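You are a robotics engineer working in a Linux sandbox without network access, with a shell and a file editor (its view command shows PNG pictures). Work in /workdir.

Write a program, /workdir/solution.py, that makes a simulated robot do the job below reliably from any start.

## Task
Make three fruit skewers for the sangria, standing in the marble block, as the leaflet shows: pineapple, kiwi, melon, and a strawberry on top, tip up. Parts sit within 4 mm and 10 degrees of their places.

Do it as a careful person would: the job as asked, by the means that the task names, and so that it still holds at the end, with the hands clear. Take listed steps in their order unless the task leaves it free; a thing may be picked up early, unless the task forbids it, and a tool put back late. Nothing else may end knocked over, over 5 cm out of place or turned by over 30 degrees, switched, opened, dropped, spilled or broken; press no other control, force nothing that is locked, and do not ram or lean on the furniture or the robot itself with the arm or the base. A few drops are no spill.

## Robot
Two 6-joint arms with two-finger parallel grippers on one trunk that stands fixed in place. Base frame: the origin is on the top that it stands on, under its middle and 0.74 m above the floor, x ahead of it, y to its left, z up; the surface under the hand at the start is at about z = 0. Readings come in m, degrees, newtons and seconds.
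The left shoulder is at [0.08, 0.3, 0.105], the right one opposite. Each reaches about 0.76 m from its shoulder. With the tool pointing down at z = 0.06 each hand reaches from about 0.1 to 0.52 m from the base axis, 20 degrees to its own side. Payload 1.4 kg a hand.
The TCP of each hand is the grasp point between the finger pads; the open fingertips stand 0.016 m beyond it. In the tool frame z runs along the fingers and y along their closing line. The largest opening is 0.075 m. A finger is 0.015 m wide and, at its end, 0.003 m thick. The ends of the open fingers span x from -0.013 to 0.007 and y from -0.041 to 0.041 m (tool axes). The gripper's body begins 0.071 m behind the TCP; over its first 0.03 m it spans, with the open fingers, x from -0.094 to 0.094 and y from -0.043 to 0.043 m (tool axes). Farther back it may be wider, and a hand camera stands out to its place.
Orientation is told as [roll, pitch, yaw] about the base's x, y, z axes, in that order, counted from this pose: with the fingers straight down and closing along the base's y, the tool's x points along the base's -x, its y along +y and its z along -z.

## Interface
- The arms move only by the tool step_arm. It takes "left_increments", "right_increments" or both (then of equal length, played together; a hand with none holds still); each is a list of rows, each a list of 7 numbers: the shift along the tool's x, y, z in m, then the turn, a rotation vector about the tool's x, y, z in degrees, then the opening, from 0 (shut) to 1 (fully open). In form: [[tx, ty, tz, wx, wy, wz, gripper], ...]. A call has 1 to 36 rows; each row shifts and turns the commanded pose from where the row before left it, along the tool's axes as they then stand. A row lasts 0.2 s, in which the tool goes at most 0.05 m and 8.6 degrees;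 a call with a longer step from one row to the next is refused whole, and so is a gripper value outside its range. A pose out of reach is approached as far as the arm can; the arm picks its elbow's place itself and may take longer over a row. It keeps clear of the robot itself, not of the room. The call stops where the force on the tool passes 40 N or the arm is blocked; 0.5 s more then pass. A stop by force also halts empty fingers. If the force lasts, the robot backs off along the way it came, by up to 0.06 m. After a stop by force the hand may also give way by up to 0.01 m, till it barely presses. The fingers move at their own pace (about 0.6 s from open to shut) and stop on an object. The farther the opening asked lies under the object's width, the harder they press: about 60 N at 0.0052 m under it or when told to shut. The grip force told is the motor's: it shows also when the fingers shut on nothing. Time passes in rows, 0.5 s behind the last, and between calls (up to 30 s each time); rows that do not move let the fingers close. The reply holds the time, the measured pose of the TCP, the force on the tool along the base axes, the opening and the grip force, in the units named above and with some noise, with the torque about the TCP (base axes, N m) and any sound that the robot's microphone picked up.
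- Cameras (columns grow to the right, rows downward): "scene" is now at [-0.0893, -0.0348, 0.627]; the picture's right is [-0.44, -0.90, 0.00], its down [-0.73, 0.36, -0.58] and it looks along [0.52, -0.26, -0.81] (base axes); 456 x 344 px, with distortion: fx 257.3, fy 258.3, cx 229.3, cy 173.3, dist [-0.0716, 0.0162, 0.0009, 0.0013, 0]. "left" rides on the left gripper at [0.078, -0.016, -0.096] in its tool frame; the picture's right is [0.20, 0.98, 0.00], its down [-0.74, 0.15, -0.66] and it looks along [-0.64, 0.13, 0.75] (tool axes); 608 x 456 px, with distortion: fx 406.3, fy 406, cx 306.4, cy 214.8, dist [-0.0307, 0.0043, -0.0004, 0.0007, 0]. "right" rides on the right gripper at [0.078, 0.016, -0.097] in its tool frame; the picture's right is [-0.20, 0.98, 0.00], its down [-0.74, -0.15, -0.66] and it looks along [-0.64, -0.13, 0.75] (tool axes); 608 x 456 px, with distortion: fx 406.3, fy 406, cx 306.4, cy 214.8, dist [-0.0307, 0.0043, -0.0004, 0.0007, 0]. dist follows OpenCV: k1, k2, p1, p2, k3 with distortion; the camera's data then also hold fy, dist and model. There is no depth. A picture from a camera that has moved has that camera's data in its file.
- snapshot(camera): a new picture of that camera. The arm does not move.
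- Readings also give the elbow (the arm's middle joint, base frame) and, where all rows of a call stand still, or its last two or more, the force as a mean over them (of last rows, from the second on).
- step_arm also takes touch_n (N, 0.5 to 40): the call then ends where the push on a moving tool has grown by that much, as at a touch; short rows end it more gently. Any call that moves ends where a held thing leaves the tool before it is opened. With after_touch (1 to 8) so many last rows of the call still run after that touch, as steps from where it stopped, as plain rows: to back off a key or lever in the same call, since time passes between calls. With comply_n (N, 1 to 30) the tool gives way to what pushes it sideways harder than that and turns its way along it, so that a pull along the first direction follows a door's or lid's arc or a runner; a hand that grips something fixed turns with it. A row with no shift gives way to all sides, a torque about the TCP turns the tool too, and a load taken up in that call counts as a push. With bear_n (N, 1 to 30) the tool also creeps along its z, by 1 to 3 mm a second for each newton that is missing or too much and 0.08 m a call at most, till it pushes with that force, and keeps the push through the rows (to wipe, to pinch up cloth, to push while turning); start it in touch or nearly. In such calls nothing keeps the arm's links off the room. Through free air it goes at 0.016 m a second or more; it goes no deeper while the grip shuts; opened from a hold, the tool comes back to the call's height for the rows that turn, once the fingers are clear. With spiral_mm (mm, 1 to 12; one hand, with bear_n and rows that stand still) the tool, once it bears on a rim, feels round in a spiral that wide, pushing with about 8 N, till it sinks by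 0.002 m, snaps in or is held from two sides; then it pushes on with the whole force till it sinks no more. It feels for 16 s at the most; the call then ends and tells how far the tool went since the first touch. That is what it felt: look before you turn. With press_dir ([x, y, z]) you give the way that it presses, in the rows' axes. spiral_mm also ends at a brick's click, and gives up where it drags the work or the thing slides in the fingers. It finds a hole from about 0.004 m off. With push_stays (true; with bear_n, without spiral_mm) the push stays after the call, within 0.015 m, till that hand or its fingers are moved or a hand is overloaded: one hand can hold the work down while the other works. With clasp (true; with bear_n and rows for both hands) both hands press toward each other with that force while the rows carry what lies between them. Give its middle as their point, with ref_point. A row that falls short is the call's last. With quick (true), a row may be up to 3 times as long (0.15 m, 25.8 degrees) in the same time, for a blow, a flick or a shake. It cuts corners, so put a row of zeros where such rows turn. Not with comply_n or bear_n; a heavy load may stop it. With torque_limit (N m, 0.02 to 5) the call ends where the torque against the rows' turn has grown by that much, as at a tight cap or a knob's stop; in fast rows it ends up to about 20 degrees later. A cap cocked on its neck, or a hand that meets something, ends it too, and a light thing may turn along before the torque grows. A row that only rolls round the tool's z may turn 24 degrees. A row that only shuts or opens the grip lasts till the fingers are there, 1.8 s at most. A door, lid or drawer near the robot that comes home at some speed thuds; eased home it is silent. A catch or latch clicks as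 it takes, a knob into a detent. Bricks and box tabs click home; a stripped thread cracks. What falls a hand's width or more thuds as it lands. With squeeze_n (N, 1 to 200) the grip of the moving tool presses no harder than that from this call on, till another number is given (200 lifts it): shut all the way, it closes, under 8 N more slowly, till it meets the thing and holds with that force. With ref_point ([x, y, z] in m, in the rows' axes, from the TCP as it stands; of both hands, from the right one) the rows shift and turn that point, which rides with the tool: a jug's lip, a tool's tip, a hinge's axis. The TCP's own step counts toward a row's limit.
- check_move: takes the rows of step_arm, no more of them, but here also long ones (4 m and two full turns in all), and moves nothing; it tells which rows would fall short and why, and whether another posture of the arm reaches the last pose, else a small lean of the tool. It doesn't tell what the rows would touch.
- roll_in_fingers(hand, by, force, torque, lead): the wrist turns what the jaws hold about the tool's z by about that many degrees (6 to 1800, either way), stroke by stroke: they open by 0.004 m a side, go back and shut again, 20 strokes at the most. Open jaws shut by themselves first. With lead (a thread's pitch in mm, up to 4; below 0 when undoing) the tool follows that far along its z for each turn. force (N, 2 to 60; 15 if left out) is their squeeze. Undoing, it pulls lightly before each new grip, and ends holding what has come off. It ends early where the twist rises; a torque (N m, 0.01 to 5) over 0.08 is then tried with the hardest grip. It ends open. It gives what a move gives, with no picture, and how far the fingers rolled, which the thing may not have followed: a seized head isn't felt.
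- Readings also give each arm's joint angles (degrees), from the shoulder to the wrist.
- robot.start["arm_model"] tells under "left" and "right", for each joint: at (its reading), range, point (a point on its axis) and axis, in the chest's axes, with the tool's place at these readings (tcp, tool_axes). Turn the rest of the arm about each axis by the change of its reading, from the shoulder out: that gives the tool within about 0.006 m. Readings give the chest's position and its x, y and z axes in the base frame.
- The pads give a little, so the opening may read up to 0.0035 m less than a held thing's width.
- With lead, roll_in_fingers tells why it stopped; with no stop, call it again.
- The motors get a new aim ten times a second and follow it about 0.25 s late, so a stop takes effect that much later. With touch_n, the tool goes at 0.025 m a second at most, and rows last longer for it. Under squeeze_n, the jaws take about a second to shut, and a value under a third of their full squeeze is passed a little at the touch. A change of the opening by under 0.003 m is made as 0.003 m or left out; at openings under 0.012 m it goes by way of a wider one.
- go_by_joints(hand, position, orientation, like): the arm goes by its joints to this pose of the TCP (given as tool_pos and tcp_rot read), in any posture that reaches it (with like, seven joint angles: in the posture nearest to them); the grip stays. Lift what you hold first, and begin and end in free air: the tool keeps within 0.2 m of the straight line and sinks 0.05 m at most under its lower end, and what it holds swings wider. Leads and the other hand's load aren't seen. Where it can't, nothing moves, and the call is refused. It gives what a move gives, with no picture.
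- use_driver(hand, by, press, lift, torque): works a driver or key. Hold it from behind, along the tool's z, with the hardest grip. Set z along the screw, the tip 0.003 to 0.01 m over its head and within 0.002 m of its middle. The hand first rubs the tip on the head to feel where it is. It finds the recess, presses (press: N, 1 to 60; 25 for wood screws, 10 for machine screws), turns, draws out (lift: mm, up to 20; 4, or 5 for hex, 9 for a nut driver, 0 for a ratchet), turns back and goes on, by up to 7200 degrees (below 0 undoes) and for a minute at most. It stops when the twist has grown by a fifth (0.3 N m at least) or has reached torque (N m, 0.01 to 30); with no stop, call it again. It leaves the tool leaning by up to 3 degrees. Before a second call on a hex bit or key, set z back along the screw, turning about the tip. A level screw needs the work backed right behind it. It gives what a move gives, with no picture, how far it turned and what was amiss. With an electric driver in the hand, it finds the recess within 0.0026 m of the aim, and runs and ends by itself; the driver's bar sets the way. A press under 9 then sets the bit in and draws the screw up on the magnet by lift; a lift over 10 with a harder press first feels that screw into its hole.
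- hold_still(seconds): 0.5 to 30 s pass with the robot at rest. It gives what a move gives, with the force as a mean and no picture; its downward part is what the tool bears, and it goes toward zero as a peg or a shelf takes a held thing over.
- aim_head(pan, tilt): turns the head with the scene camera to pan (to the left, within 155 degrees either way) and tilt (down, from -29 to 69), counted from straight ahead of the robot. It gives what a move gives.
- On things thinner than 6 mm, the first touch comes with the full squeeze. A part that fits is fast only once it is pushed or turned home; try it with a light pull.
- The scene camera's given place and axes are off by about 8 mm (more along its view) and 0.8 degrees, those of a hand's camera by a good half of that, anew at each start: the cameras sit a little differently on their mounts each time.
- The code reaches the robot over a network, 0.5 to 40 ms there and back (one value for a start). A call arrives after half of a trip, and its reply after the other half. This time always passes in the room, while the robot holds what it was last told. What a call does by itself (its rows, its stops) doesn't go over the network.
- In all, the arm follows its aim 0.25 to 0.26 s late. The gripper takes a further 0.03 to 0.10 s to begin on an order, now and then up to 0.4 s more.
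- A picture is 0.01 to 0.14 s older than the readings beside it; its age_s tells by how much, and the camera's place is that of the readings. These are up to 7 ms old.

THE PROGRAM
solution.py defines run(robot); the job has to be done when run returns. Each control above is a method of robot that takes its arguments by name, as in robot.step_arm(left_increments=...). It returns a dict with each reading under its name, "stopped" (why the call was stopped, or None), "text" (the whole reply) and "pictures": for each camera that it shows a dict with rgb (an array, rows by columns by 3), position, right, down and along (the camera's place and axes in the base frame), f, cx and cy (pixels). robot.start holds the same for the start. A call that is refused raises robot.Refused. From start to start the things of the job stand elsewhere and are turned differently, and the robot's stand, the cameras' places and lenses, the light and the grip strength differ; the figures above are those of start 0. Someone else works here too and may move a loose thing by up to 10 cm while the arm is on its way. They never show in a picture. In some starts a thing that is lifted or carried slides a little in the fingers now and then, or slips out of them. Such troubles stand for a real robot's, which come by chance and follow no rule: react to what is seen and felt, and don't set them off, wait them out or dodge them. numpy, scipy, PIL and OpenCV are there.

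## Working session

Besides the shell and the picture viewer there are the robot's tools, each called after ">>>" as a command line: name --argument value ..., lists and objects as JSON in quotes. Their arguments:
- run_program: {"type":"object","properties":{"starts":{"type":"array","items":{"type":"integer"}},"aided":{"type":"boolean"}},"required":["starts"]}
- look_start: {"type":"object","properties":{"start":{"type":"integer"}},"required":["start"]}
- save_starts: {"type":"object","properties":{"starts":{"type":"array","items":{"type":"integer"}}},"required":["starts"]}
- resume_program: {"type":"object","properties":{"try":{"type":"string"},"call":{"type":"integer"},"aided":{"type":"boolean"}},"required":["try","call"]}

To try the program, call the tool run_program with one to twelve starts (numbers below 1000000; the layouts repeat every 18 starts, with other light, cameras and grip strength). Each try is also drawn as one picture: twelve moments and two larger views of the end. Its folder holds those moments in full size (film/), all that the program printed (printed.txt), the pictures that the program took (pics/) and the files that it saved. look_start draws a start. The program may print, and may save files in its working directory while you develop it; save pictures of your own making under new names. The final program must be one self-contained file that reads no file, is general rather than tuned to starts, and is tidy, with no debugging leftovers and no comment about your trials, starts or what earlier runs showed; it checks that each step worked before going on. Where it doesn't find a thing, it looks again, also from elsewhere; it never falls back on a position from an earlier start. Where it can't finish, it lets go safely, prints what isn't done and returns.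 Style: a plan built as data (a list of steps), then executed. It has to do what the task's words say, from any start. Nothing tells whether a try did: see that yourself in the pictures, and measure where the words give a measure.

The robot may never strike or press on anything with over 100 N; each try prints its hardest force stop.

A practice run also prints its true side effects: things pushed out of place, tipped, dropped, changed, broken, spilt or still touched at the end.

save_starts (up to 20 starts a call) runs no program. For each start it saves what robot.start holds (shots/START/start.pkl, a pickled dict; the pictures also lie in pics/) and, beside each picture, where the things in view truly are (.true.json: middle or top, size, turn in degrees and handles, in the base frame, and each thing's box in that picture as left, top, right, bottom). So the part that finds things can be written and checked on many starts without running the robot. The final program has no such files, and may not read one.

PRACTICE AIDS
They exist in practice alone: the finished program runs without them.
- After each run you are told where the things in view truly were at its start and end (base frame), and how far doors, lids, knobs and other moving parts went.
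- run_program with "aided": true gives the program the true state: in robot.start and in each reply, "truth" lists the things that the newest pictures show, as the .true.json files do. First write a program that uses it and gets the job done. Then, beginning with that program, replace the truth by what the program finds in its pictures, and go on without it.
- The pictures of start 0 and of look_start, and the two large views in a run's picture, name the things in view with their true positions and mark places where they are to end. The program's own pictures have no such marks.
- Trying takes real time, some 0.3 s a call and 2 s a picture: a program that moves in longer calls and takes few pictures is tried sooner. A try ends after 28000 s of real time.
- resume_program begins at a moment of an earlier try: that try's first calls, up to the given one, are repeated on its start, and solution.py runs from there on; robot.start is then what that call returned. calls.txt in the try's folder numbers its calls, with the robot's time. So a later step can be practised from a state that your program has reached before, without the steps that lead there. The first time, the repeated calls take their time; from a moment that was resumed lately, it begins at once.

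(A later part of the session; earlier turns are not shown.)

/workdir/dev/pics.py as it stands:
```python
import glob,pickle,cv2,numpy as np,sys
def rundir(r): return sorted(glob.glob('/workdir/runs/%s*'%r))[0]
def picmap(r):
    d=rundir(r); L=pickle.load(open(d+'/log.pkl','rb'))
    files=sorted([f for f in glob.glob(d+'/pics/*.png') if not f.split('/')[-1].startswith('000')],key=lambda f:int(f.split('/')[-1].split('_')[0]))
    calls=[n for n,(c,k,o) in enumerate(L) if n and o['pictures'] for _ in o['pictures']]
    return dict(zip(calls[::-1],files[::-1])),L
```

>>> run_program --starts '[54,55,56,57,58,60,63,66,68,69,70,71]' --aided false

```text
start 54: the program ran to its end; ended at 768 s after 448 calls; force stops 0; side effects: none; picture: runs/019_start54/film.png
truly, at the start (base frame, m): marble skewer block middle [0.341, -0.313, 0.016], turned 100.0 degrees; skewer middle [0.448, -0.267, 0.086], turned -90.0 degrees; pineapple chunk middle [0.192, -0.02, 0.015], turned 92.0 degrees; kiwi round middle [0.349, -0.55, 0.013], turned 97.0 degrees; melon ball middle [0.329, -0.108, 0.017], turned 58.0 degrees; hulled strawberry middle [0.371, -0.623, 0.021], turned 63.0 degrees; skewer middle [0.448, -0.322, 0.086], turned -90.0 degrees; pineapple chunk middle [0.186, -0.096, 0.015], turned 24.0 degrees; kiwi round middle [0.418, -0.529, 0.013], turned 29.0 degrees; melon ball middle [0.264, -0.027, 0.017], turned -10.0 degrees; hulled strawberry middle [0.44, -0.602, 0.021], turned -5.0 degrees; skewer middle [0.448, -0.389, 0.086], turned -89.0 degrees; pineapple chunk middle [0.28, -0.571, 0.015], turned -22.0 degrees; kiwi round middle [0.336, -0.033, 0.013], turned -61.0 degrees; melon ball middle [0.302, -0.643, 0.017], turned -56.0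 degrees; hulled strawberry middle [0.257, -0.102, 0.021], turned -95.0 degrees
truly, at the end (base frame, m): marble skewer block middle [0.341, -0.313, 0.016], turned 100.0 degrees; skewer middle [0.341, -0.313, 0.09], turned -123.0 degrees; pineapple chunk middle [0.354, -0.388, 0.067], turned 8.0 degrees; kiwi round middle [0.34, -0.313, 0.085], turned 133.0 degrees; melon ball middle [0.34, -0.313, 0.104], turned 29.0 degrees; hulled strawberry middle [0.327, -0.24, 0.132], turned 121.0 degrees; skewer middle [0.354, -0.387, 0.09], turned -114.0 degrees; pineapple chunk middle [0.341, -0.313, 0.067], turned 12.0 degrees; kiwi round middle [0.354, -0.386, 0.085], turned 31.0 degrees; melon ball middle [0.354, -0.388, 0.104], turned -81.0 degrees; hulled strawberry middle [0.34, -0.313, 0.132], turned 9.0 degrees; pineapple chunk middle [0.327, -0.241, 0.067], turned 10.0 degrees; kiwi round middle [0.327, -0.24, 0.085], turned -83.0 degrees; melon ball middle [0.327, -0.239, 0.104], turned 22.0 degrees; hulled strawberry middle [0.355, -0.388, 0.132], turned -156.0 degrees
[42] skewer 1: the fingers missed the skewer
[125] skewer 2: the skewer does not go on
[143] skewer 3: the skewer is not where it was thought to be
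[151] skewer 3: the skewer is not where it was thought to be
[159] skewer 3: the skewer is not where it was thought to be
[448] All three skewers are made.

start 55: the program ran to its end; ended at 659 s after 352 calls; force stops 0; side effects: none; picture: runs/019_start55/film.png
truly, at the start (base frame, m): marble skewer block middle [0.263, -0.355, 0.016], turned -26.0 degrees; skewer middle [0.438, -0.27, 0.086], turned -76.0 degrees; pineapple chunk middle [0.172, -0.051, 0.015], turned 103.0 degrees; kiwi round middle [0.302, -0.55, 0.013], turned 89.0 degrees; melon ball middle [0.324, -0.11, 0.017], turned 69.0 degrees; hulled strawberry middle [0.314, -0.625, 0.021], turned 55.0 degrees; skewer middle [0.451, -0.323, 0.086], turned -76.0 degrees; pineapple chunk middle [0.181, -0.126, 0.015], turned 35.0 degrees; kiwi round middle [0.373, -0.538, 0.013], turned 21.0 degrees; melon ball middle [0.244, -0.043, 0.017], turned 1.0 degrees; hulled strawberry middle [0.385, -0.613, 0.021], turned -13.0 degrees; skewer middle [0.464, -0.377, 0.086], turned -76.0 degrees; pineapple chunk middle [0.231, -0.562, 0.015], turned -30.0 degrees; kiwi round middle [0.315, -0.035, 0.013], turned -50.0 degrees; melon ball middle [0.243, -0.637, 0.017], turned -64.0 degrees; hulled strawberry middle [0.252, -0.118, 0.021], turned -84.0 degrees
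truly, at the end (base frame, m): marble skewer block middle [0.263, -0.355, 0.016], turned -26.0 degrees; skewer middle [0.331, -0.388, 0.09], turned -97.0 degrees; pineapple chunk middle [0.263, -0.355, 0.067], turned -25.0 degrees; kiwi round middle [0.196, -0.322, 0.085], turned 115.0 degrees; melon ball middle [0.33, -0.388, 0.104], turned 15.0 degrees; hulled strawberry middle [0.331, -0.389, 0.132], turned 32.0 degrees; kiwi round middle [0.263, -0.356, 0.085], turned 42.0 degrees; melon ball middle [0.263, -0.355, 0.104], turned -77.0 degrees; hulled strawberry middle [0.264, -0.355, 0.132], turned 17.0 degrees; skewer middle [0.197, -0.322, 0.09], turned -76.0 degrees; kiwi round middle [0.33, -0.388, 0.085], turned -114.0 degrees; melon ball middle [0.196, -0.322, 0.104], turned -52.0 degrees; hulled strawberry middle [0.196, -0.322, 0.132], turned -120.0 degrees
[282] strawberry 1: the strawberry is not where it was thought to be
[352] All three skewers are made.

start 56: the program ran to its end; ended at 609 s after 338 calls; force stops 0; side effects: none; picture: runs/019_start56/film.png
truly, at the start (base frame, m): marble skewer block middle [0.24, -0.337, 0.016], turned 13.0 degrees; skewer middle [0.454, -0.174, 0.086], turned -105.0 degrees; pineapple chunk middle [0.169, -0.118, 0.015], turned 95.0 degrees; kiwi round middle [0.338, -0.509, 0.013], turned 53.0 degrees; melon ball middle [0.309, -0.199, 0.017], turned 61.0 degrees; hulled strawberry middle [0.303, -0.577, 0.021], turned 19.0 degrees; skewer middle [0.439, -0.227, 0.086], turned -105.0 degrees; pineapple chunk middle [0.165, -0.193, 0.015], turned 27.0 degrees; kiwi round middle [0.402, -0.542, 0.013], turned -15.0 degrees; melon ball middle [0.24, -0.121, 0.017], turned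 -7.0 degrees; hulled strawberry middle [0.368, -0.61, 0.021], turned -49.0 degrees; skewer middle [0.425, -0.28, 0.086], turned -105.0 degrees; pineapple chunk middle [0.274, -0.477, 0.015], turned -66.0 degrees; kiwi round middle [0.312, -0.124, 0.013], turned -58.0 degrees; melon ball middle [0.239, -0.544, 0.017], turned -100.0 degrees; hulled strawberry middle [0.237, -0.196, 0.021], turned -92.0 degrees
truly, at the end (base frame, m): marble skewer block middle [0.24, -0.337, 0.016], turned 13.0 degrees; skewer middle [0.24, -0.337, 0.09], turned -156.0 degrees; pineapple chunk middle [0.239, -0.338, 0.067], turned 104.0 degrees; kiwi round middle [0.313, -0.321, 0.085], turned 85.0 degrees; melon ball middle [0.314, -0.321, 0.104], turned 42.0 degrees; hulled strawberry middle [0.168, -0.354, 0.132], turned 31.0 degrees; skewer middle [0.313, -0.32, 0.09], turned -100.0 degrees; pineapple chunk middle [0.312, -0.32, 0.067], turned 103.0 degrees; kiwi round middle [0.167, -0.353, 0.085], turned -16.0 degrees; melon ball middle [0.24, -0.337, 0.104], turned -73.0 degrees; hulled strawberry middle [0.313, -0.32, 0.132], turned -9.0 degrees; skewer middle [0.167, -0.354, 0.09], turned -157.0 degrees; pineapple chunk middle [0.167, -0.353, 0.067], turned -80.0 degrees; kiwi round middle [0.24, -0.337, 0.085], turned -59.0 degrees; melon ball middle [0.167, -0.354, 0.104], turned -93.0 degrees; hulled strawberry middle [0.241, -0.338, 0.132], turned -88.0 degrees
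[338] All three skewers are made.

start 57: the program ran to its end; ended at 801 s after 405 calls; force stops 0; side effects: none; picture: runs/019_start57/film.png
truly, at the start (base frame, m): marble skewer block middle [0.188, -0.065, 0.016], turned 141.0 degrees; skewer middle [0.388, -0.024, 0.086], turned -87.0 degrees; pineapple chunk middle [0.226, 0.298, 0.015], turned 70.0 degrees; kiwi round middle [0.324, -0.26, 0.013], turned 90.0 degrees; melon ball middle [0.319, 0.164, 0.017], turned 36.0 degrees; hulled strawberry middle [0.338, -0.334, 0.021], turned 56.0 degrees; skewer middle [0.392, -0.079, 0.086], turned -87.0 degrees; pineapple chunk middle [0.191, 0.23, 0.015], turned 2.0 degrees; kiwi round middle [0.395, -0.247, 0.013], turned 22.0 degrees; melon ball middle [0.29, 0.265, 0.017], turned -32.0 degrees; hulled strawberry middle [0.409, -0.322, 0.021], turned -12.0 degrees; skewer middle [0.395, -0.133, 0.086], turned -87.0 degrees; pineapple chunk middle [0.253, -0.272, 0.015], turned -29.0 degrees; kiwi round middle [0.354, 0.232, 0.013], turned -83.0 degrees; melon ball middle [0.267, -0.347, 0.017], turned -63.0 degrees; hulled strawberry middle [0.255, 0.197, 0.021], turned -117.0 degrees
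truly, at the end (base frame, m): marble skewer block middle [0.188, -0.065, 0.016], turned 141.0 degrees; kiwi round middle [0.187, -0.064, 0.085], turned 157.0 degrees; hulled strawberry middle [0.129, -0.017, 0.132], turned 173.0 degrees; kiwi round middle [0.13, -0.017, 0.085], turned 91.0 degrees; melon ball middle [0.188, -0.064, 0.104], turned -126.0 degrees; hulled strawberry middle [0.188, -0.064, 0.132], turned 56.0 degrees; kiwi round middle [0.246, -0.112, 0.085], turned -123.0 degrees; melon ball middle [0.247, -0.113, 0.104], turned -52.0 degrees; hulled strawberry middle [0.246, -0.112, 0.132], turned -143.0 degrees
[328] strawberry 1: the strawberry is not where it was thought to be
[405] All three skewers are made.

start 58: the program ran to its end; ended at 642 s after 353 calls; force stops 0; side effects: none; picture: runs/019_start58/film.png
truly, at the start (base frame, m): marble skewer block middle [0.237, -0.28, 0.016], turned 163.0 degrees; skewer middle [0.448, -0.309, 0.086], turned -102.0 degrees; pineapple chunk middle [0.19, -0.039, 0.015], turned 111.0 degrees; kiwi round middle [0.261, -0.554, 0.013], turned 94.0 degrees; melon ball middle [0.349, -0.078, 0.017], turned 77.0 degrees; hulled strawberry middle [0.279, -0.627, 0.021], turned 60.0 degrees; skewer middle [0.438, -0.363, 0.086], turned -101.0 degrees; pineapple chunk middle [0.209, -0.113, 0.015], turned 43.0 degrees; kiwi round middle [0.331, -0.536, 0.013], turned 26.0 degrees; melon ball middle [0.26, -0.022, 0.017], turned 9.0 degrees; hulled strawberry middle [0.349, -0.61, 0.021], turned -8.0 degrees; skewer middle [0.427, -0.417, 0.086], turned -101.0 degrees; pineapple chunk middle [0.191, -0.571, 0.015], turned -25.0 degrees; kiwi round middle [0.33, -0.004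, 0.013], turned -42.0 degrees; melon ball middle [0.209, -0.644, 0.017], turned -59.0 degrees; hulled strawberry middle [0.279, -0.095, 0.021], turned -76.0 degrees
truly, at the end (base frame, m): marble skewer block middle [0.237, -0.28, 0.016], turned 162.0 degrees; kiwi round middle [0.165, -0.259, 0.085], turned 158.0 degrees; melon ball middle [0.237, -0.281, 0.104], turned 46.0 degrees; hulled strawberry middle [0.166, -0.259, 0.132], turned 126.0 degrees; kiwi round middle [0.237, -0.281, 0.085], turned 63.0 degrees; melon ball middle [0.307, -0.303, 0.104], turned -56.0 degrees; hulled strawberry middle [0.237, -0.28, 0.132], turned 16.0 degrees; kiwi round middle [0.308, -0.303, 0.085], turned -100.0 degrees; melon ball middle [0.166, -0.259, 0.104], turned 19.0 degrees; hulled strawberry middle [0.309, -0.303, 0.132], turned -121.0 degrees
[353] All three skewers are made.

start 60: the program ran to its end; ended at 674 s after 395 calls; force stops 0; side effects: none; picture: runs/019_start60/film.png
truly, at the start (base frame, m): marble skewer block middle [0.233, -0.297, 0.016], turned 173.0 degrees; skewer middle [0.41, -0.273, 0.086], turned -79.0 degrees; pineapple chunk middle [0.169, -0.013, 0.015], turned 90.0 degrees; kiwi round middle [0.297, -0.536, 0.013], turned 81.0 degrees; melon ball middle [0.304, -0.105, 0.017], turned 56.0 degrees; hulled strawberry middle [0.298, -0.612, 0.021], turned 47.0 degrees; skewer middle [0.42, -0.327, 0.086], turned -79.0 degrees; pineapple chunk middle [0.161, -0.088, 0.015], turned 22.0 degrees; kiwi round middle [0.369, -0.535, 0.013], turned 13.0 degrees; melon ball middle [0.241, -0.021, 0.017], turned -12.0 degrees; hulled strawberry middle [0.37, -0.611, 0.021], turned -21.0 degrees; skewer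 middle [0.431, -0.381, 0.086], turned -79.0 degrees; pineapple chunk middle [0.225, -0.538, 0.015], turned -38.0 degrees; kiwi round middle [0.312, -0.029, 0.013], turned -63.0 degrees; melon ball middle [0.226, -0.613, 0.017], turned -72.0 degrees; hulled strawberry middle [0.232, -0.096, 0.021], turned -97.0 degrees
truly, at the end (base frame, m): marble skewer block middle [0.233, -0.297, 0.016], turned 173.0 degrees; pineapple chunk middle [0.308, -0.305, 0.067], turned -4.0 degrees; kiwi round middle [0.234, -0.298, 0.085], turned 125.0 degrees; melon ball middle [0.158, -0.289, 0.104], turned 23.0 degrees; hulled strawberry middle [0.159, -0.289, 0.132], turned 97.0 degrees; kiwi round middle [0.158, -0.288, 0.085], turned 57.0 degrees; melon ball middle [0.234, -0.297, 0.104], turned -67.0 degrees; hulled strawberry middle [0.309, -0.306, 0.132], turned 14.0 degrees; pineapple chunk middle [0.234, -0.298, 0.067], turned -5.0 degrees; kiwi round middle [0.309, -0.305, 0.085], turned -102.0 degrees; melon ball middle [0.307, -0.306, 0.104], turned -40.0 degrees; hulled strawberry middle [0.235, -0.297, 0.132], turned -136.0 degrees
[134] pineapple 2: the pineapple is not where it was thought to be
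[254] kiwi 3: the right arm cannot get there
[391] strawberry 3: the right arm cannot get there
[395] All three skewers are made.

start 63: the program ran to its end; ended at 840 s after 454 calls; force stops 0; side effects: none; picture: runs/019_start63/film.png
truly, at the start (base frame, m): marble skewer block middle [0.275, -0.04, 0.016], turned 174.0 degrees; skewer middle [0.463, 0.034, 0.086], turned -92.0 degrees; pineapple chunk middle [0.227, 0.254, 0.015], turned 127.0 degrees; kiwi round middle [0.241, -0.248, 0.013], turned 85.0 degrees; melon ball middle [0.39, 0.26, 0.017], turned 93.0 degrees; hulled strawberry middle [0.248, -0.324, 0.021], turned 51.0 degrees; skewer middle [0.46, -0.021, 0.086], turned -92.0 degrees; pineapple chunk middle [0.265, 0.188, 0.015], turned 59.0 degrees; kiwi round middle [0.313, -0.242, 0.013], turned 17.0 degrees; melon ball middle [0.29, 0.29, 0.017], turned 25.0 degrees; hulled strawberry middle [0.319, -0.318, 0.021], turned -17.0 degrees; skewer middle [0.458, -0.076, 0.086], turned -92.0 degrees; pineapple chunk middle [0.169, -0.255, 0.015], turned -34.0 degrees; kiwi round middle [0.352, 0.326, 0.013], turned -26.0 degrees; melon ball middle [0.176, -0.331, 0.017], turned -68.0 degrees; hulled strawberry middle [0.328, 0.224, 0.021], turned -60.0 degrees
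truly, at the end (base frame, m): marble skewer block middle [0.275, -0.04, 0.016], turned 174.0 degrees; skewer middle [0.2, -0.032, 0.09], turned -86.0 degrees; pineapple chunk middle [0.275, -0.041, 0.067], turned 176.0 degrees; kiwi round middle [0.2, -0.031, 0.085], turned 106.0 degrees; melon ball middle [0.274, -0.04, 0.104], turned 33.0 degrees; hulled strawberry middle [0.2, -0.032, 0.132], turned 75.0 degrees; skewer middle [0.275, -0.04, 0.09], turned -109.0 degrees; pineapple chunk middle [0.349, -0.047, 0.067], turned -3.0 degrees; kiwi round middle [0.276, -0.04, 0.085], turned 65.0 degrees; melon ball middle [0.35, -0.046, 0.104], turned -41.0 degrees; hulled strawberry middle [0.35, -0.047, 0.132], turned 48.0 degrees; skewer middle [0.349, -0.047, 0.09], turned -128.0 degrees; pineapple chunk middle [0.2, -0.031, 0.067], turned -4.0 degrees; kiwi round middle [0.348, -0.047, 0.085], turned -87.0 degrees; melon ball middle [0.199, -0.033, 0.104], turned 43.0 degrees; hulled strawberry middle [0.275, -0.041, 0.132], turned -103.0 degrees
[188] pineapple 3: the pineapple is not where it was thought to be
[271] kiwi 3: the left arm cannot follow a straight line there
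[454] All three skewers are made.

start 66: the program ran to its end; ended at 763 s after 416 calls; force stops 0; side effects: none; picture: runs/019_start66/film.png
truly, at the start (base frame, m): marble skewer block middle [0.204, -0.046, 0.016], turned -33.0 degrees; skewer middle [0.367, -0.057, 0.086], turned -83.0 degrees; pineapple chunk middle [0.202, 0.202, 0.015], turned 125.0 degrees; kiwi round middle [0.337, -0.27, 0.013], turned 80.0 degrees; melon ball middle [0.365, 0.203, 0.017], turned 91.0 degrees; hulled strawberry middle [0.338, -0.346, 0.021], turned 46.0 degrees; skewer middle [0.374, -0.112, 0.086], turned -83.0 degrees; pineapple chunk middle [0.238, 0.135, 0.015], turned 57.0 degrees; kiwi round middle [0.409, -0.269, 0.013], turned 12.0 degrees; melon ball middle [0.266, 0.236, 0.017], turned 23.0 degrees; hulled strawberry middle [0.41, -0.345, 0.021], turned -22.0 degrees; skewer middle [0.38, -0.167, 0.086], turned -83.0 degrees; pineapple chunk middle [0.265, -0.27, 0.015], turned -39.0 degrees; kiwi round middle [0.329, 0.27, 0.013], turned -28.0 degrees; melon ball middle [0.266, -0.346, 0.017], turned -73.0 degrees; hulled strawberry middle [0.302, 0.169, 0.021], turned -62.0 degrees
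truly, at the end (base frame, m): marble skewer block middle [0.204, -0.046, 0.016], turned -33.0 degrees; skewer middle [0.141, -0.005, 0.09], turned -84.0 degrees; pineapple chunk middle [0.142, -0.004, 0.067], turned 150.0 degrees; kiwi round middle [0.266, -0.086, 0.085], turned 126.0 degrees; melon ball middle [0.141, -0.004, 0.104], turned 116.0 degrees; hulled strawberry middle [0.142, -0.004, 0.132], turned 128.0 degrees; skewer middle [0.266, -0.086, 0.09], turned -70.0 degrees; pineapple chunk middle [0.203, -0.047, 0.067], turned 144.0 degrees; kiwi round middle [0.203, -0.047, 0.085], turned 76.0 degrees; melon ball middle [0.266, -0.085, 0.104], turned -21.0 degrees; hulled strawberry middle [0.204, -0.045, 0.132], turned 34.0 degrees; skewer middle [0.204, -0.046, 0.09], turned -92.0 degrees; pineapple chunk middle [0.266, -0.086, 0.067], turned 60.0 degrees; kiwi round middle [0.141, -0.004, 0.085], turned -83.0 degrees; melon ball middle [0.203, -0.046, 0.104], turned -48.0 degrees; hulled strawberry middle [0.267, -0.086, 0.132], turned -79.0 degrees
[416] All three skewers are made.

start 68: the program ran to its end; ended at 677 s after 414 calls; force stops 0; side effects: none; picture: runs/019_start68/film.png
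truly, at the start (base frame, m): marble skewer block middle [0.299, 0.183, 0.016], turned 178.0 degrees; skewer middle [0.487, 0.174, 0.086], turned -96.0 degrees; kiwi round middle [0.37, -0.12, 0.013], turned 89.0 degrees; melon ball middle [0.366, 0.37, 0.017], turned 86.0 degrees; hulled strawberry middle [0.381, -0.196, 0.021], turned 55.0 degrees; skewer middle [0.482, 0.12, 0.086], turned -96.0 degrees; pineapple chunk middle [0.233, 0.314, 0.015], turned 52.0 degrees; kiwi round middle [0.441, -0.11, 0.013], turned 21.0 degrees; hulled strawberry middle [0.452, -0.185, 0.021], turned -13.0 degrees; skewer middle [0.476, 0.065, 0.086], turned -96.0 degrees; pineapple chunk middle [0.298, -0.131, 0.015], turned -30.0 degrees; kiwi round middle [0.336, 0.44, 0.013], turned -33.0 degrees; melon ball middle [0.31, -0.206, 0.017], turned -64.0 degrees; hulled strawberry middle [0.299, 0.342, 0.021], turned -67.0 degrees; fruit plate middle [0.284, 0.377, 0.006], turned -67.0 degrees; fruit plate middle [0.375, -0.158, 0.006], turned -81.0 degrees
truly, at the end (base frame, m): marble skewer block middle [0.299, 0.183, 0.016], turned 178.0 degrees; skewer middle [0.374, 0.181, 0.09], turned -108.0 degrees; pineapple chunk middle [0.225, 0.186, 0.067], turned -8.0 degrees; kiwi round middle [0.3, 0.182, 0.085], turned 96.0 degrees; melon ball middle [0.374, 0.18, 0.104], turned 53.0 degrees; hulled strawberry middle [0.301, 0.183, 0.132], turned 55.0 degrees; skewer middle [0.3, 0.183, 0.09], turned -93.0 degrees; pineapple chunk middle [0.299, 0.183, 0.067], turned -3.0 degrees; kiwi round middle [0.225, 0.186, 0.085], turned 32.0 degrees; melon ball middle [0.224, 0.186, 0.104], turned -96.0 degrees; hulled strawberry middle [0.224, 0.186, 0.132], turned -2.0 degrees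; skewer middle [0.224, 0.186, 0.09], turned -135.0 degrees; pineapple chunk middle [0.373, 0.182, 0.067], turned -1.0 degrees; kiwi round middle [0.374, 0.18, 0.085], turned -73.0 degrees; melon ball middle [0.299, 0.182, 0.104], turned -16.0 degrees; hulled strawberry middle [0.374, 0.181, 0.132], turned -118.0 degrees
[414] All three skewers are made.

start 69: the program ran to its end; ended at 669 s after 374 calls; force stops 0; side effects: none; picture: runs/019_start69/film.png
truly, at the start (base frame, m): marble skewer block middle [0.237, -0.244, 0.016], turned 154.0 degrees; skewer middle [0.454, -0.102, 0.086], turned -105.0 degrees; pineapple chunk middle [0.167, -0.009, 0.015], turned 97.0 degrees; kiwi round middle [0.275, -0.493, 0.013], turned 65.0 degrees; melon ball middle [0.31, -0.086, 0.017], turned 63.0 degrees; hulled strawberry middle [0.255, -0.567, 0.021], turned 31.0 degrees; skewer middle [0.44, -0.155, 0.086], turned -105.0 degrees; pineapple chunk middle [0.166, -0.085, 0.015], turned 29.0 degrees; melon ball middle [0.239, -0.01, 0.017], turned -5.0 degrees; hulled strawberry middle [0.324, -0.585, 0.021], turned -37.0 degrees; skewer middle [0.426, -0.208, 0.086], turned -105.0 degrees; pineapple chunk middle [0.205, -0.475, 0.015], turned -54.0 degrees; kiwi round middle [0.311, -0.01, 0.013], turned -56.0 degrees; melon ball middle [0.185, -0.548, 0.017], turned -88.0 degrees; hulled strawberry middle [0.238, -0.086, 0.021], turned -90.0 degrees; pale cork middle [0.427, 0.31, 0.016], turned -2.0 degrees
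truly, at the end (base frame, m): marble skewer block middle [0.237, -0.244, 0.016], turned 154.0 degrees; kiwi round middle [0.17, -0.211, 0.085], turned 163.0 degrees; melon ball middle [0.238, -0.244, 0.104], turned 62.0 degrees; hulled strawberry middle [0.171, -0.211, 0.132], turned 120.0 degrees; kiwi round middle [0.305, -0.276, 0.085], turned 26.0 degrees; melon ball middle [0.305, -0.277, 0.104], turned -55.0 degrees; hulled strawberry middle [0.305, -0.278, 0.132], turned 24.0 degrees; kiwi round middle [0.237, -0.244, 0.085], turned -40.0 degrees; melon ball middle [0.17, -0.212, 0.104], turned -18.0 degrees; hulled strawberry middle [0.238, -0.244, 0.132], turned -74.0 degrees
[374] All three skewers are made.

start 70: the program ran to its end; ended at 628 s after 363 calls; force stops 0; side effects: none; picture: runs/019_start70/film.png
truly, at the start (base frame, m): marble skewer block middle [0.239, -0.235, 0.016], turned -179.0 degrees; skewer middle [0.441, -0.22, 0.086], turned -88.0 degrees; pineapple chunk middle [0.231, -0.01, 0.015], turned 99.0 degrees; kiwi round middle [0.263, -0.42, 0.013], turned 60.0 degrees; melon ball middle [0.378, -0.082, 0.017], turned 65.0 degrees; hulled strawberry middle [0.236, -0.492, 0.021], turned 26.0 degrees; skewer middle [0.444, -0.287, 0.086], turned -88.0 degrees; pineapple chunk middle [0.234, -0.086, 0.015], turned 31.0 degrees; kiwi round middle [0.33, -0.445, 0.013], turned -8.0 degrees; melon ball middle [0.303, -0.008, 0.017], turned -3.0 degrees; hulled strawberry middle [0.304, -0.516, 0.021], turned -42.0 degrees; skewer middle [0.444, -0.33, 0.086], turned -88.0 degrees; pineapple chunk middle [0.195, -0.395, 0.015], turned -59.0 degrees; kiwi round middle [0.375, -0.006, 0.013], turned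 -54.0 degrees; hulled strawberry middle [0.306, -0.084, 0.021], turned -88.0 degrees; pale cork middle [0.427, 0.26, 0.016], turned -2.0 degrees
truly, at the end (base frame, m): marble skewer block middle [0.239, -0.235, 0.016], turned -179.0 degrees; kiwi round middle [0.313, -0.233, 0.085], turned 94.0 degrees; melon ball middle [0.165, -0.237, 0.104], turned 60.0 degrees; hulled strawberry middle [0.239, -0.235, 0.132], turned 81.0 degrees; kiwi round middle [0.238, -0.235, 0.085], turned 38.0 degrees; melon ball middle [0.313, -0.232, 0.104], turned -49.0 degrees; hulled strawberry middle [0.164, -0.236, 0.132], turned 18.0 degrees; kiwi round middle [0.164, -0.236, 0.085], turned -26.0 degrees; melon ball middle [0.238, -0.234, 0.104], turned -65.0 degrees; hulled strawberry middle [0.314, -0.233, 0.132], turned -115.0 degrees
[363] All three skewers are made.

start 71: the program ran to its end; ended at 563 s after 288 calls; force stops 0; side effects: none; picture: runs/019_start71/film.png
truly, at the start (base frame, m): marble skewer block middle [0.234, -0.405, 0.016], turned 179.0 degrees; skewer middle [0.444, -0.302, 0.086], turned -82.0 degrees; pineapple chunk middle [0.331, -0.066, 0.015], turned 93.0 degrees; kiwi round middle [0.36, -0.527, 0.013], turned 81.0 degrees; melon ball middle [0.469, -0.152, 0.017], turned 59.0 degrees; hulled strawberry middle [0.361, -0.603, 0.021], turned 47.0 degrees; skewer middle [0.447, -0.345, 0.086], turned -83.0 degrees; pineapple chunk middle [0.326, -0.142, 0.015], turned 25.0 degrees; kiwi round middle [0.432, -0.526, 0.013], turned 13.0 degrees; melon ball middle [0.403, -0.071, 0.017], turned -9.0 degrees; hulled strawberry middle [0.433, -0.602, 0.021], turned -21.0 degrees; skewer middle [0.454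, -0.4, 0.086], turned -83.0 degrees; pineapple chunk middle [0.288, -0.528, 0.015], turned -38.0 degrees; kiwi round middle [0.475, -0.077, 0.013], turned -60.0 degrees; melon ball middle [0.289, -0.604, 0.017], turned -72.0 degrees; hulled strawberry middle [0.398, -0.147, 0.021], turned -94.0 degrees
truly, at the end (base frame, m): marble skewer block middle [0.234, -0.405, 0.016], turned 179.0 degrees; skewer middle [0.445, -0.279, 0.086], turned -73.0 degrees; pineapple chunk middle [0.309, -0.408, 0.067], turned 87.0 degrees; kiwi round middle [0.308, -0.408, 0.085], turned 70.0 degrees; melon ball middle [0.308, -0.407, 0.104], turned 25.0 degrees; hulled strawberry middle [0.234, -0.406, 0.132], turned 52.0 degrees; pineapple chunk middle [0.233, -0.405, 0.067], turned 3.0 degrees; kiwi round middle [0.234, -0.405, 0.085], turned -3.0 degrees; melon ball middle [0.403, -0.071, 0.017], turned -9.0 degrees; hulled strawberry middle [0.31, -0.408, 0.132], turned -10.0 degrees; pineapple chunk middle [0.288, -0.528, 0.015], turned -38.0 degrees; kiwi round middle [0.475, -0.077, 0.013], turned -60.0 degrees; melon ball middle [0.233, -0.404, 0.104], turned -55.0 degrees; hulled strawberry middle [0.398, -0.147, 0.021], turned -94.0 degrees
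[80] skewer 3: the fingers missed the skewer
[83] skewer 3: the skewer is not where it was thought to be
[89] skewer 3: the skewer is not where it was thought to be
[95] skewer 3: the skewer is not where it was thought to be
[103] skewer 3: the skewer is not where it was thought to be
[111] skewer 3: the skewer is not where it was thought to be
[288] Not done: skewer 3, pineapple 3, kiwi 3, melon 3, strawberry 3
```

```bash
cd /workdir; sed -n '1,75p' runs/019_start71/log.txt | cut -c1-250 | grep -v '  move'
```

```text
8 survey [ 226.4 -416.9] [ 442.4 -359.7]
10   look r ha 0.90/122 c6 | bl 1.00/304 c2 | sk 0.88/94 c5 | sk 0.76/13 c1 | sk hid| ho 1.00/84 c3 | 
12   look r ha 0.90/122 c0 | bl 0.99/241 c10 | sk 0.82/81 c1 | sk 0.85/82 c0 | sk 0.76/72 c4 | ho 0.91/113 c3 | 
14   look r ha 0.93/125 c0 | bl 0.98/280 c3 | sk 0.64/16 c0 | sk 0.65/22 c1 | sk hid| ho 0.98/108 c4 | 
16   look r ha 0.86/116 c1 | bl 0.99/274 c11 | sk hid| sk hid| sk 0.82/90 c5 | ho 0.96/87 c4 | 
18   look r ha 0.90/121 c0 | bl 0.99/324 c9 | 
20   look r ha 0.93/126 c1 | bl 1.00/313 c0 | 
22   look r sk 0.89/135 c1 | sk 0.86/133 c1 | sk 0.82/127 c3 | bl hid| ho 0.98/181 c2 | 
24   look r sk 0.84/142 c3 | sk 0.79/117 c1 | sk 0.84/114 c2 | bl 1.00/95 c1 | ho 0.98/168 c3 | 
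26   look r bl hid| sk 0.87/139 c3 | ho 0.96/103 c2 | 
26   discover pi 1.00/64 p1.0 c0 | pi 0.98/58 p1.0 c2 | ki 0.81/39 p1.0 c1 | me 1.00/42 p0.8 c0 | me 1.00/44 p0.9 c1 | st 0.91/48 p0.8 c0 | [('pi', [328.0, -145.0]), ('pi', [334.0, -68.0]), ('ki', [479.0, -80.0]), ('me', [473.0, -156.0]), ('me', [407
28   look r bl 1.00/104 c1 | 
28   discover pi 0.97/62 p0.6 c0 | ki 0.95/60 p0.8 c0 | me 1.00/47 p0.4 c0 | st 0.82/41 p0.7 c0 | st 0.87/41 p0.7 c0 | [('pi', [285.0, -532.0]), ('ki', [357.0, -531.0]), ('me', [286.0, -608.0]), ('st', [357.0, -606.0]), ('st', [429.0, -606.0])]
30   look r bl hid| sk 0.90/200 c3 | pi 1.00/71 p0.9 c2 | ki 0.94/75 p1.0 c0 | me 0.98/61 p0.6 c1 | 
30   discover ki 0.96/66 p0.9 c0 | [('ki', [429.0, -530.0])]
30 choose skewer hole 2 right at [ 452. -404.    6.] tilt 13 t=107s
33   look r sk 0.81/178 c0 | bl hid| sk 0.88/137 c2 | sk 0.88/198 c1 | ho 0.98/265 c2 | ki 0.96/111 p0.9 c2 | 
34 settle 0 calls, left [0.3 1.9 0. ]
36 shut [(3.2, 22.1), (3.2, 22.4)]
39   look r sk 0.90/200 c0 | bl 1.00/48 c0 | sk 0.91/182 c1 | sk 0.84/146 c0 | pi 0.99/83 p0.9 c0 | ki 0.97/71 p1.0 c0 | H[ 0.2 -0.   0.1] -13
41 settle 1 calls, left [ 0.3 -0.2 -1.1]
42   look r sk 0.90/198 c0 | bl 1.00/62 c0 | sk 0.89/172 c1 | sk 0.91/138 c0 | pi 1.00/87 p0.9 c0 | ki 0.97/72 p1.0 c0 | H[ 0.1 -0.   0. ] -13
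44   look r sk 0.91/182 c1 | bl 1.00/54 c2 | sk 0.91/167 c6 | pi 1.00/89 p0.9 c1 | ki 0.99/74 p0.9 c0 | ho 0.98/217 c2 | H[ 0.1 -0.   0.1] -13
49   look r sk 0.79/141 c1 | bl 0.99/153 c0 | sk 0.88/146 c0 | sk 0.83/121 c2 | pi 0.98/57 p0.6 c2 | ho 0.97/170 c9 | 
49 choose skewer hole 1 right at [ 445. -350.    6.] tilt 28 t=153s
53   look r sk 0.83/205 c2 | bl hid| sk 0.82/109 c0 | ho 0.98/202 c4 | st 0.82/45 p0.8 c3 | me hid| 
55 settle 1 calls, left [ 0.1  0.2 -0.3]
57 shut [(3.1, 22.2), (3.1, 22.3)]
61   look r sk 0.84/158 c1 | bl 0.95/41 c0 | sk 0.92/230 c2 | pi 1.00/40 p0.8 c0 | ki 1.00/62 p0.9 c0 | me 0.96/44 p0.5 c0 | H[0. 0. 0.] -28
63 settle 1 calls, left [-0.2 -0.5  0.1]
64   look r sk 0.83/156 c0 | bl 1.00/70 c1 | sk 0.92/241 c2 | pi 1.00/47 p0.8 c1 | ki 0.97/60 p0.9 c0 | me 0.98/45 p0.5 c0 | H[ 0.1 -0.   0. ] -28
66   look r sk 0.85/160 c1 | bl 1.00/88 c1 | sk 0.91/249 c1 | pi 1.00/34 p0.9 c0 | ki 0.98/62 p0.9 c0 | me 1.00/47 p0.4 c0 | H[ 0.1 -0.   0.2] -27
71   look r sk 0.88/182 c0 | bl 0.99/293 c2 | sk 0.87/80 c0 | ho 0.99/128 c2 | pi 0.97/35 p0.6 c0 | ki 0.93/14 p1.0 c0 | 
71 choose skewer hole 0 right at [ 439. -293.    7.] tilt 13 t=205s
74   look r sk 0.77/111 c60 sk? 0.88/130 c8 | bl hid| ho 0.99/321 c4 | 
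76 settle 1 calls, left [-0.7  0.1  0.4]
78 shut [(0.0, 29.5), (0.0, 29.6)]
80 PRINT skewer 3: the fingers missed the skewer
80 choose skewer hole 0 right at [ 438. -293.    7.] tilt 18 t=219s
```

```bash
cd /workdir; sed -n '66,100p' runs/019_start71/log.txt | cut -c1-250; python3 dev/sheet.py 019_start71 3 0.7 o 66-95
```

```text
71   look r sk 0.88/182 c0 | bl 0.99/293 c2 | sk 0.87/80 c0 | ho 0.99/128 c2 | pi 0.97/35 p0.6 c0 | ki 0.93/14 p1.0 c0 | 
71 choose skewer hole 0 right at [ 439. -293.    7.] tilt 13 t=205s
73   move r 1 legs to [-10.  19.  86.  67.  81.  -7.] [ 404. -345.  106.] off [-0.2  0.8  0.9] F [-4.7, 2.0, -2.3]
74   look r sk 0.77/111 c60 sk? 0.88/130 c8 | bl hid| ho 0.99/321 c4 | 
75   move r 1 legs to [-3. 29. 72. 72. 83. -1.] [ 441. -310.  106.] off [1.8 0.9 0.6] F [-6.5, -0.4, -2.6]
76 settle 1 calls, left [-0.7  0.1  0.4]
78 shut [(0.0, 29.5), (0.0, 29.6)]
80   move r 1 legs to [-9. 22. 82. 70. 83. -7.] [ 408. -341.  107.] off [ 0.2 -1.   0.1] F [5.9, 1.1, 0.9]
80 PRINT skewer 3: the fingers missed the skewer
80 choose skewer hole 0 right at [ 438. -293.    7.] tilt 18 t=219s
82   move r 1 legs to [-8. 15. 92. 62. 82. -5.] [ 399. -334.  107.] off [ 0.3 -0.8 -0.2] F [5.6, -2.2, 1.9]
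83   look r sk 0.09/7 c21 sk? 0.11/8 c11 sk? 0.46/99 c17 X| bl hid| ho 0.95/309 c5 | 
83 PRINT skewer 3: the skewer is not where it was thought to be
84   move r 1 legs to [-128.   22.   57.   72.   90.    0.] [-207. -637.  216.] off [-0.4  0.8  2.4] F [3.8, 3.3, -4.5]
86 survey [ 232.1 -408. ] [ 445.2 -349.9]
86 choose skewer hole 0 right at [ 438. -293.    7.] tilt 13 t=235s
88   move r 1 legs to [-9. 22. 82. 70. 83. -7.] [ 408. -343.  108.] off [ 0.3 -2.5 -1. ] F [3.8, -0.9, 1.8]
89   look r sk 0.07/9 c7 sk? 0.09/13 c30 sk? 0.93/262 c22 X| bl hid| ho 0.95/314 c3 | 
89 PRINT skewer 3: the skewer is not where it was thought to be
90   move r 1 legs to [-128.   22.   57.   72.   90.    0.] [-207. -634.  215.] off [-0.2 -1.7  3.4] F [3.2, 3.2, -3.9]
92 survey [ 232.2 -408. ] [ 445.2 -349.9]
92 choose skewer hole 0 right at [ 438. -293.    7.] tilt 18 t=256s
94   move r 1 legs to [-6. 13. 93. 62. 86.  6.] [ 394. -325.  103.] off [ 1.6 -0.4  3.5] F [4.5, -1.3, 2.3]
95   look r sk 0.12/9 c19 sk? 0.23/38 c58 sk? 0.79/178 c31 X| bl 1.00/24 c0 | ho 0.95/282 c3 | ki 0.98/42 p0.9 c1 | 
95 PRINT skewer 3: the skewer is not where it was thought to be
97   move r 2 legs to [-128.   22.   57.   72.   90.    0.] [-208. -636.  218.] off [0.2 0.6 0.4] F [-1.0, -2.7, 4.6]
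99 survey [ 232.2 -408. ] [ 445.2 -349.8]
99 choose skewer hole 0 right at [ 438. -293.    7.] tilt 18 t=283s
102   move r 2 legs to [-4. 13. 94. 62. 89. 18.] [ 392. -312.  101.] off [ 1.8 -0.8  5.7] F [-1.6, 1.1, 1.7]
103   look r sk 0.15/9 c20 sk? 0.16/11 c11 sk? 0.85/131 c26 X| bl 1.00/44 c0 | ho 0.91/231 c10 | ki 0.99/76 p1.0 c1 | 
103 PRINT skewer 3: the skewer is not where it was thought to be
105   move r 2 legs to [-128.   22.   57.   72.   90.    0.] [-209. -635.  218.] off [-0.3  0.2  0.7] F [2.6, 5.5, -4.5]
107 survey [ 232.2 -408. ] [ 445.2 -349.8]
107 choose skewer hole 0 right at [ 438. -293.    7.] tilt 18 t=310s
110   move r 2 legs to [-4. 13. 94. 62. 89. 18.] [ 392. -312.  106.] off [ 1.8 -0.7  0.7] F [4.7, -1.7, 1.5]
```

View /workdir/v/a.png

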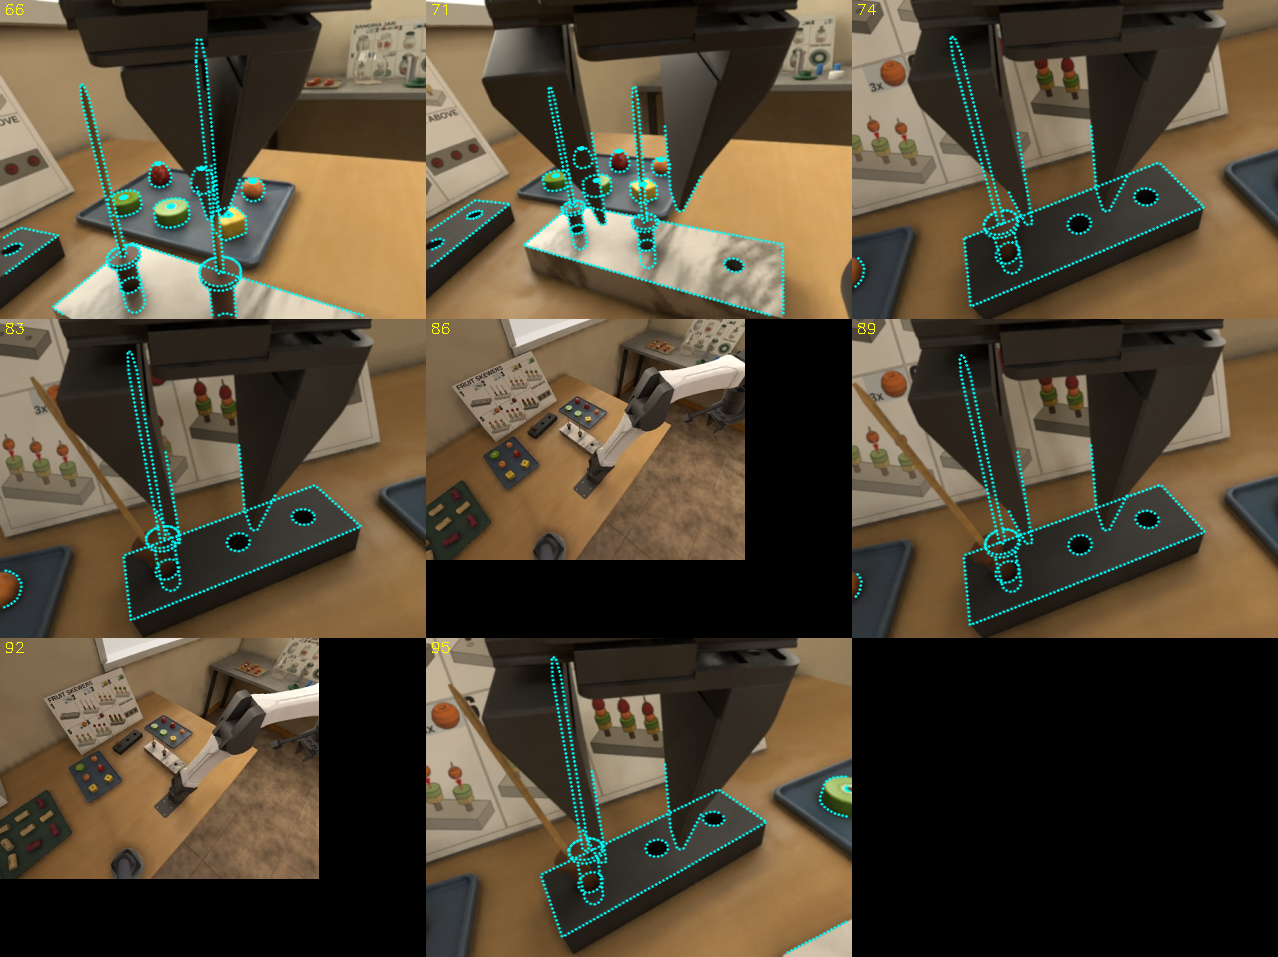

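```bash
cd /workdir; sed -n '17,150p' runs/019_start54/log.txt | cut -c1-200 | grep -v '  move' | sed 's/| \(pi\|ki\|me\|st\) [^|]*//g'; python3 dev/sheet.py 019_start54 3 0.7 o 30-48 143 151 159
```

```text
20   look r ha 0.85/119 c1 | bl 1.00/268 c2 | sk 0.80/181 c3 | sk 0.38/13 c4 X| sk hid| ho 0.97/195 c4 | 
22   look r sk 0.83/140 c4 | sk 0.78/124 c0 | sk 0.82/122 c0 | bl 0.99/179 c1 | ho 0.94/165 c4 | 
24   look r sk 0.79/110 c0 | sk 0.81/124 c1 | sk 0.77/130 c1 | bl 0.99/162 c11 | ho 0.98/166 c1 | 
26   look r bl 0.96/70 c0 | 
26   discover pi 0.99/66 p1.0 c0 | [('pi', [189.0, -100.0]), ('pi', [198.0, -24.0]), ('ki', [342.0, -41.0]), ('me', 
28   look r bl 1.00/24 c0 | 
28   discover pi 0.99/66 p0.9 c0 | [('pi', [270.0, -578.0]), ('ki', [410.0, -540.0]), ('ki', [340.0, -559.0]), ('me'
30   look r bl 0.99/122 c2 | sk 0.87/148 c2 | 
30   discover me 1.00/56 p0.9 c1 | [('me', [333.0, -117.0])]
32   look r bl hid| 
32   discover st 0.99/68 p0.8 c0 | [('st', [429.0, -614.0])]
32 choose skewer hole 2 right at [ 444. -386.    7.] tilt 13 t=141s
35   look r sk 0.86/61 c10 | bl 1.00/26 c0 | sk 0.84/206 c4 | ho 0.97/237 c2 | 
38 settle 2 calls, left [ 0.1 -0.  -0.3]
40 shut [(0.0, 23.5), (0.0, 23.6)]
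42 PRINT skewer 1: the fingers missed the skewer
42 choose skewer hole 2 right at [ 445. -333.    6.] tilt 13 t=165s
45   look r sk 0.83/192 c1 | bl 1.00/58 c3 | sk 0.18/32 c54 X| sk 0.81/113 c1 | ho 0.95/245 c19 | 
48 settle 2 calls, left [ 0.7 -0.1 -0.4]
50 shut [(3.3, 20.9), (3.3, 20.4)]
53   look r sk 0.85/194 c0 | bl 0.98/65 c0 | sk 0.09/9 c1 X| sk 0.89/150 c1 | ho 0.95/218 c7 | H[-1.7  0.   0.8] -13
60 settle 6 calls, left [ 0.3 -0.2 -0.7]
61   look r sk 0.92/208 c0 | bl 1.00/71 c0 | sk 0.25/26 c30 X| sk 0.82/114 c1 | ho 0.96/244 c7 | H[-1.9  0.   0.8] -13
63   look r sk 0.90/183 c6 | bl 1.00/80 c2 | sk 0.20/18 c14 X| ho 0.96/214 c7 | H[-2.  0.  1.] -13
68   look r sk 0.87/172 c0 | bl 0.98/230 c0 | sk 0.09/11 c19 X| sk 0.89/134 c1 | 
68 choose skewer hole 1 right at [ 447. -278.    6.] tilt 13 t=220s
71   look r sk 0.89/209 c2 | bl 1.00/38 c3 | sk 0.07/16 c18 X| ho 0.94/268 c10 | 
73 settle 1 calls, left [-0.2 -0.1 -0.2]
75 shut [(3.1, 19.7), (3.1, 20.5)]
78   look r sk 0.90/202 c3 | bl 0.99/104 c2 | sk 0.82/178 c2 | sk hid| ho 0.98/231 c7 | H[-0.7 -0.   0.2] -13
81 settle 2 calls, left [-0.3 -0.3 -0.5]
82   look r sk 0.88/196 c1 | bl 0.99/118 c2 | sk 0.86/179 c2 | sk hid| ho 0.99/224 c4 | H[-0.8 -0.   0.4] -13
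84   look r sk 0.87/194 c3 | bl 1.00/119 c5 | sk 0.85/170 c2 | sk hid| ho 0.98/227 c1 | H[-0.9 -0.1  0.5] -13
86   look r sk 0.85/192 c0 | bl 1.00/123 c1 | sk 0.86/177 c2 | sk hid| ho 0.98/220 c4 | H[-1.  -0.1  0.6] -13
91 settle 4 calls, left [-0.  -0.1  0.5]
92   look r sk 0.88/197 c1 | bl 0.98/119 c1 | sk 0.86/179 c2 | sk hid| ho 0.99/233 c5 | H[-1.1 -0.1  0.7] -13
94   look r sk 0.89/197 c0 | bl 0.97/117 c2 | sk 0.86/178 c3 | sk hid| ho 0.98/228 c2 | H[-1.2 -0.1  0.8] -13
96   look r sk 0.85/189 c1 | bl 0.97/110 c1 | sk 0.84/179 c3 | sk hid| ho 0.98/229 c2 | H[-1.3 -0.1  0.8] -13
102 settle 5 calls, left [ 0.2 -0.3 -0.2]
103   look r sk 0.85/188 c0 | bl 0.98/121 c2 | sk 0.86/176 c2 | sk hid| ho 0.98/218 c3 | H[-1.3 -0.1  0.9] -14
105   look r sk 0.85/190 c10 | bl 0.98/113 c2 | sk 0.86/175 c2 | sk hid| ho 0.98/218 c3 | H[-1.3 -0.1  0.9] -14
107   look r sk 0.88/197 c5 | bl 0.99/120 c1 | sk 0.84/173 c1 | sk hid| ho 0.99/227 c3 | H[-1.3 -0.1  0.9] -14
112 settle 4 calls, left [0.3 0.3 0.6]
113   look r sk 0.85/193 c4 | bl 0.99/112 c1 | sk 0.87/196 c0 | sk hid| ho 0.99/232 c3 | H[-1.4 -0.1  1. ] -14
115   look r sk 0.91/202 c5 | bl 0.99/117 c4 | sk 0.87/180 c2 | sk hid| ho 0.98/233 c2 | H[-1.4 -0.2  1. ] -14
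117   look r sk 0.80/182 c1 | bl 0.99/104 c4 | sk 0.85/194 c2 | sk hid| ho 0.98/237 c4 | H[-1.4 -0.2  1. ] -14
121 settle 3 calls, left [ 0.3 -0.3 -0.9]
122   look r sk 0.84/190 c2 | bl 0.97/111 c1 | sk 0.84/163 c1 | sk hid| ho 0.98/213 c2 | H[-1.4 -0.2  1. ] -14
124   look r sk 0.86/192 c15 | bl 1.00/120 c1 | sk 0.85/161 c1 | sk hid| ho 0.97/213 c1 | H[-1.4 -0.2  1.1] -14
125 PRINT skewer 2: the skewer does not go on
127   look r sk 0.87/199 c3 | bl 0.98/103 c1 | sk 0.83/178 c1 | sk hid| ho 0.97/234 c1 | H[-1.4 -0.2  1.1] -14
130 settle 2 calls, left [ 0.1 -0.2 -0.1]
131   look r sk 0.86/194 c9 | bl 0.99/116 c2 | sk 0.85/157 c3 | sk hid| ho 0.97/232 c1 | H[-1.4 -0.2  1.1] -14
133   look r sk 0.86/179 c3 | bl 0.98/121 c1 | sk 0.87/161 c3 | sk hid| ho 0.97/230 c2 | H[-1.4 -0.2  1.1] -14
138   look r sk 0.87/158 c3 | bl 0.98/220 c3 | sk 0.75/27 c0 | sk 0.10/10 c38 X| ho 0.91/140 c3 | 
138 choose skewer hole 0 right at [ 445. -388.    7.] tilt 8 t=347s
141   look r sk 0.11/24 c3 sk? 0.23/39 c58 sk? 0.68/175 c21 | bl 1.00/19 c1 | 
143   look r sk 0.00/0 c0 sk? 0.01/1 c0 sk? 0.01/1 c0 X| bl 1.00/54 c1 | ho 0.05/12 c4 X| 
143 PRINT skewer 3: the skewer is not where it was thought to be
147 survey [ 357.2 -321.9] [ 492.9 -295.1]
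147 choose skewer hole 0 right at [ 510. -348.    8.] tilt 23 t=375s
151   look r sk 0.85/227 c100 sk? 0.39/99 c23 sk? 0.33/76 c11 X| bl 0.00/0 c0 X| ho 0.83/135 c6 | 
151 PRINT skewer 3: the skewer is not where it was thought to be
155 survey [ 357.2 -321.9] [ 492.7 -294.9]
155 choose skewer hole 0 right at [ 510. -348.    8.] tilt 23 t=402s
159   look r sk 0.27/64 c19 sk? 0.75/219 c52 sk? 0.34/101 c9 X| bl hid| ho 0.80/125 c4 | 
159 PRINT skewer 3: the skewer is not where it was thought to be
163 survey [ 357.2 -321.9] [ 492.2 -294.7]
163 choose skewer hole 0 right at [ 510. -347.    8.] tilt 28 t=428s
167   look r sk 0.88/213 c45 sk? 0.88/212 c18 | bl 0.61/28 c3 X| 
169   look r sk 0.88/236 c2 | bl 0.97/35 c2 | 
171 settle 1 calls, left [-0.2  0.5  0.4]
173 shut [(3.3, 20.8), (3.3, 20.6)]
176   look r sk 0.86/195 c1 | bl 1.00/84 c1 | sk 0.92/262 c1 | ho 0.93/198 c12 | H[-0.2  0.  -0.1] -27
179 settle 2 calls, left [-0.   0.1 -0.2]
180   look r sk 0.84/190 c3 | bl 1.00/93 c2 | sk 0.93/281 c1 | ho 0.90/192 c4 | H[-0.2 -0.   0.4] -27
182   look r sk 0.84/188 c1 | bl 1.00/86 c1 | sk 0.91/283 c2 | ho 0.92/191 c5 | H[-0.3 -0.   0.6] -27
```

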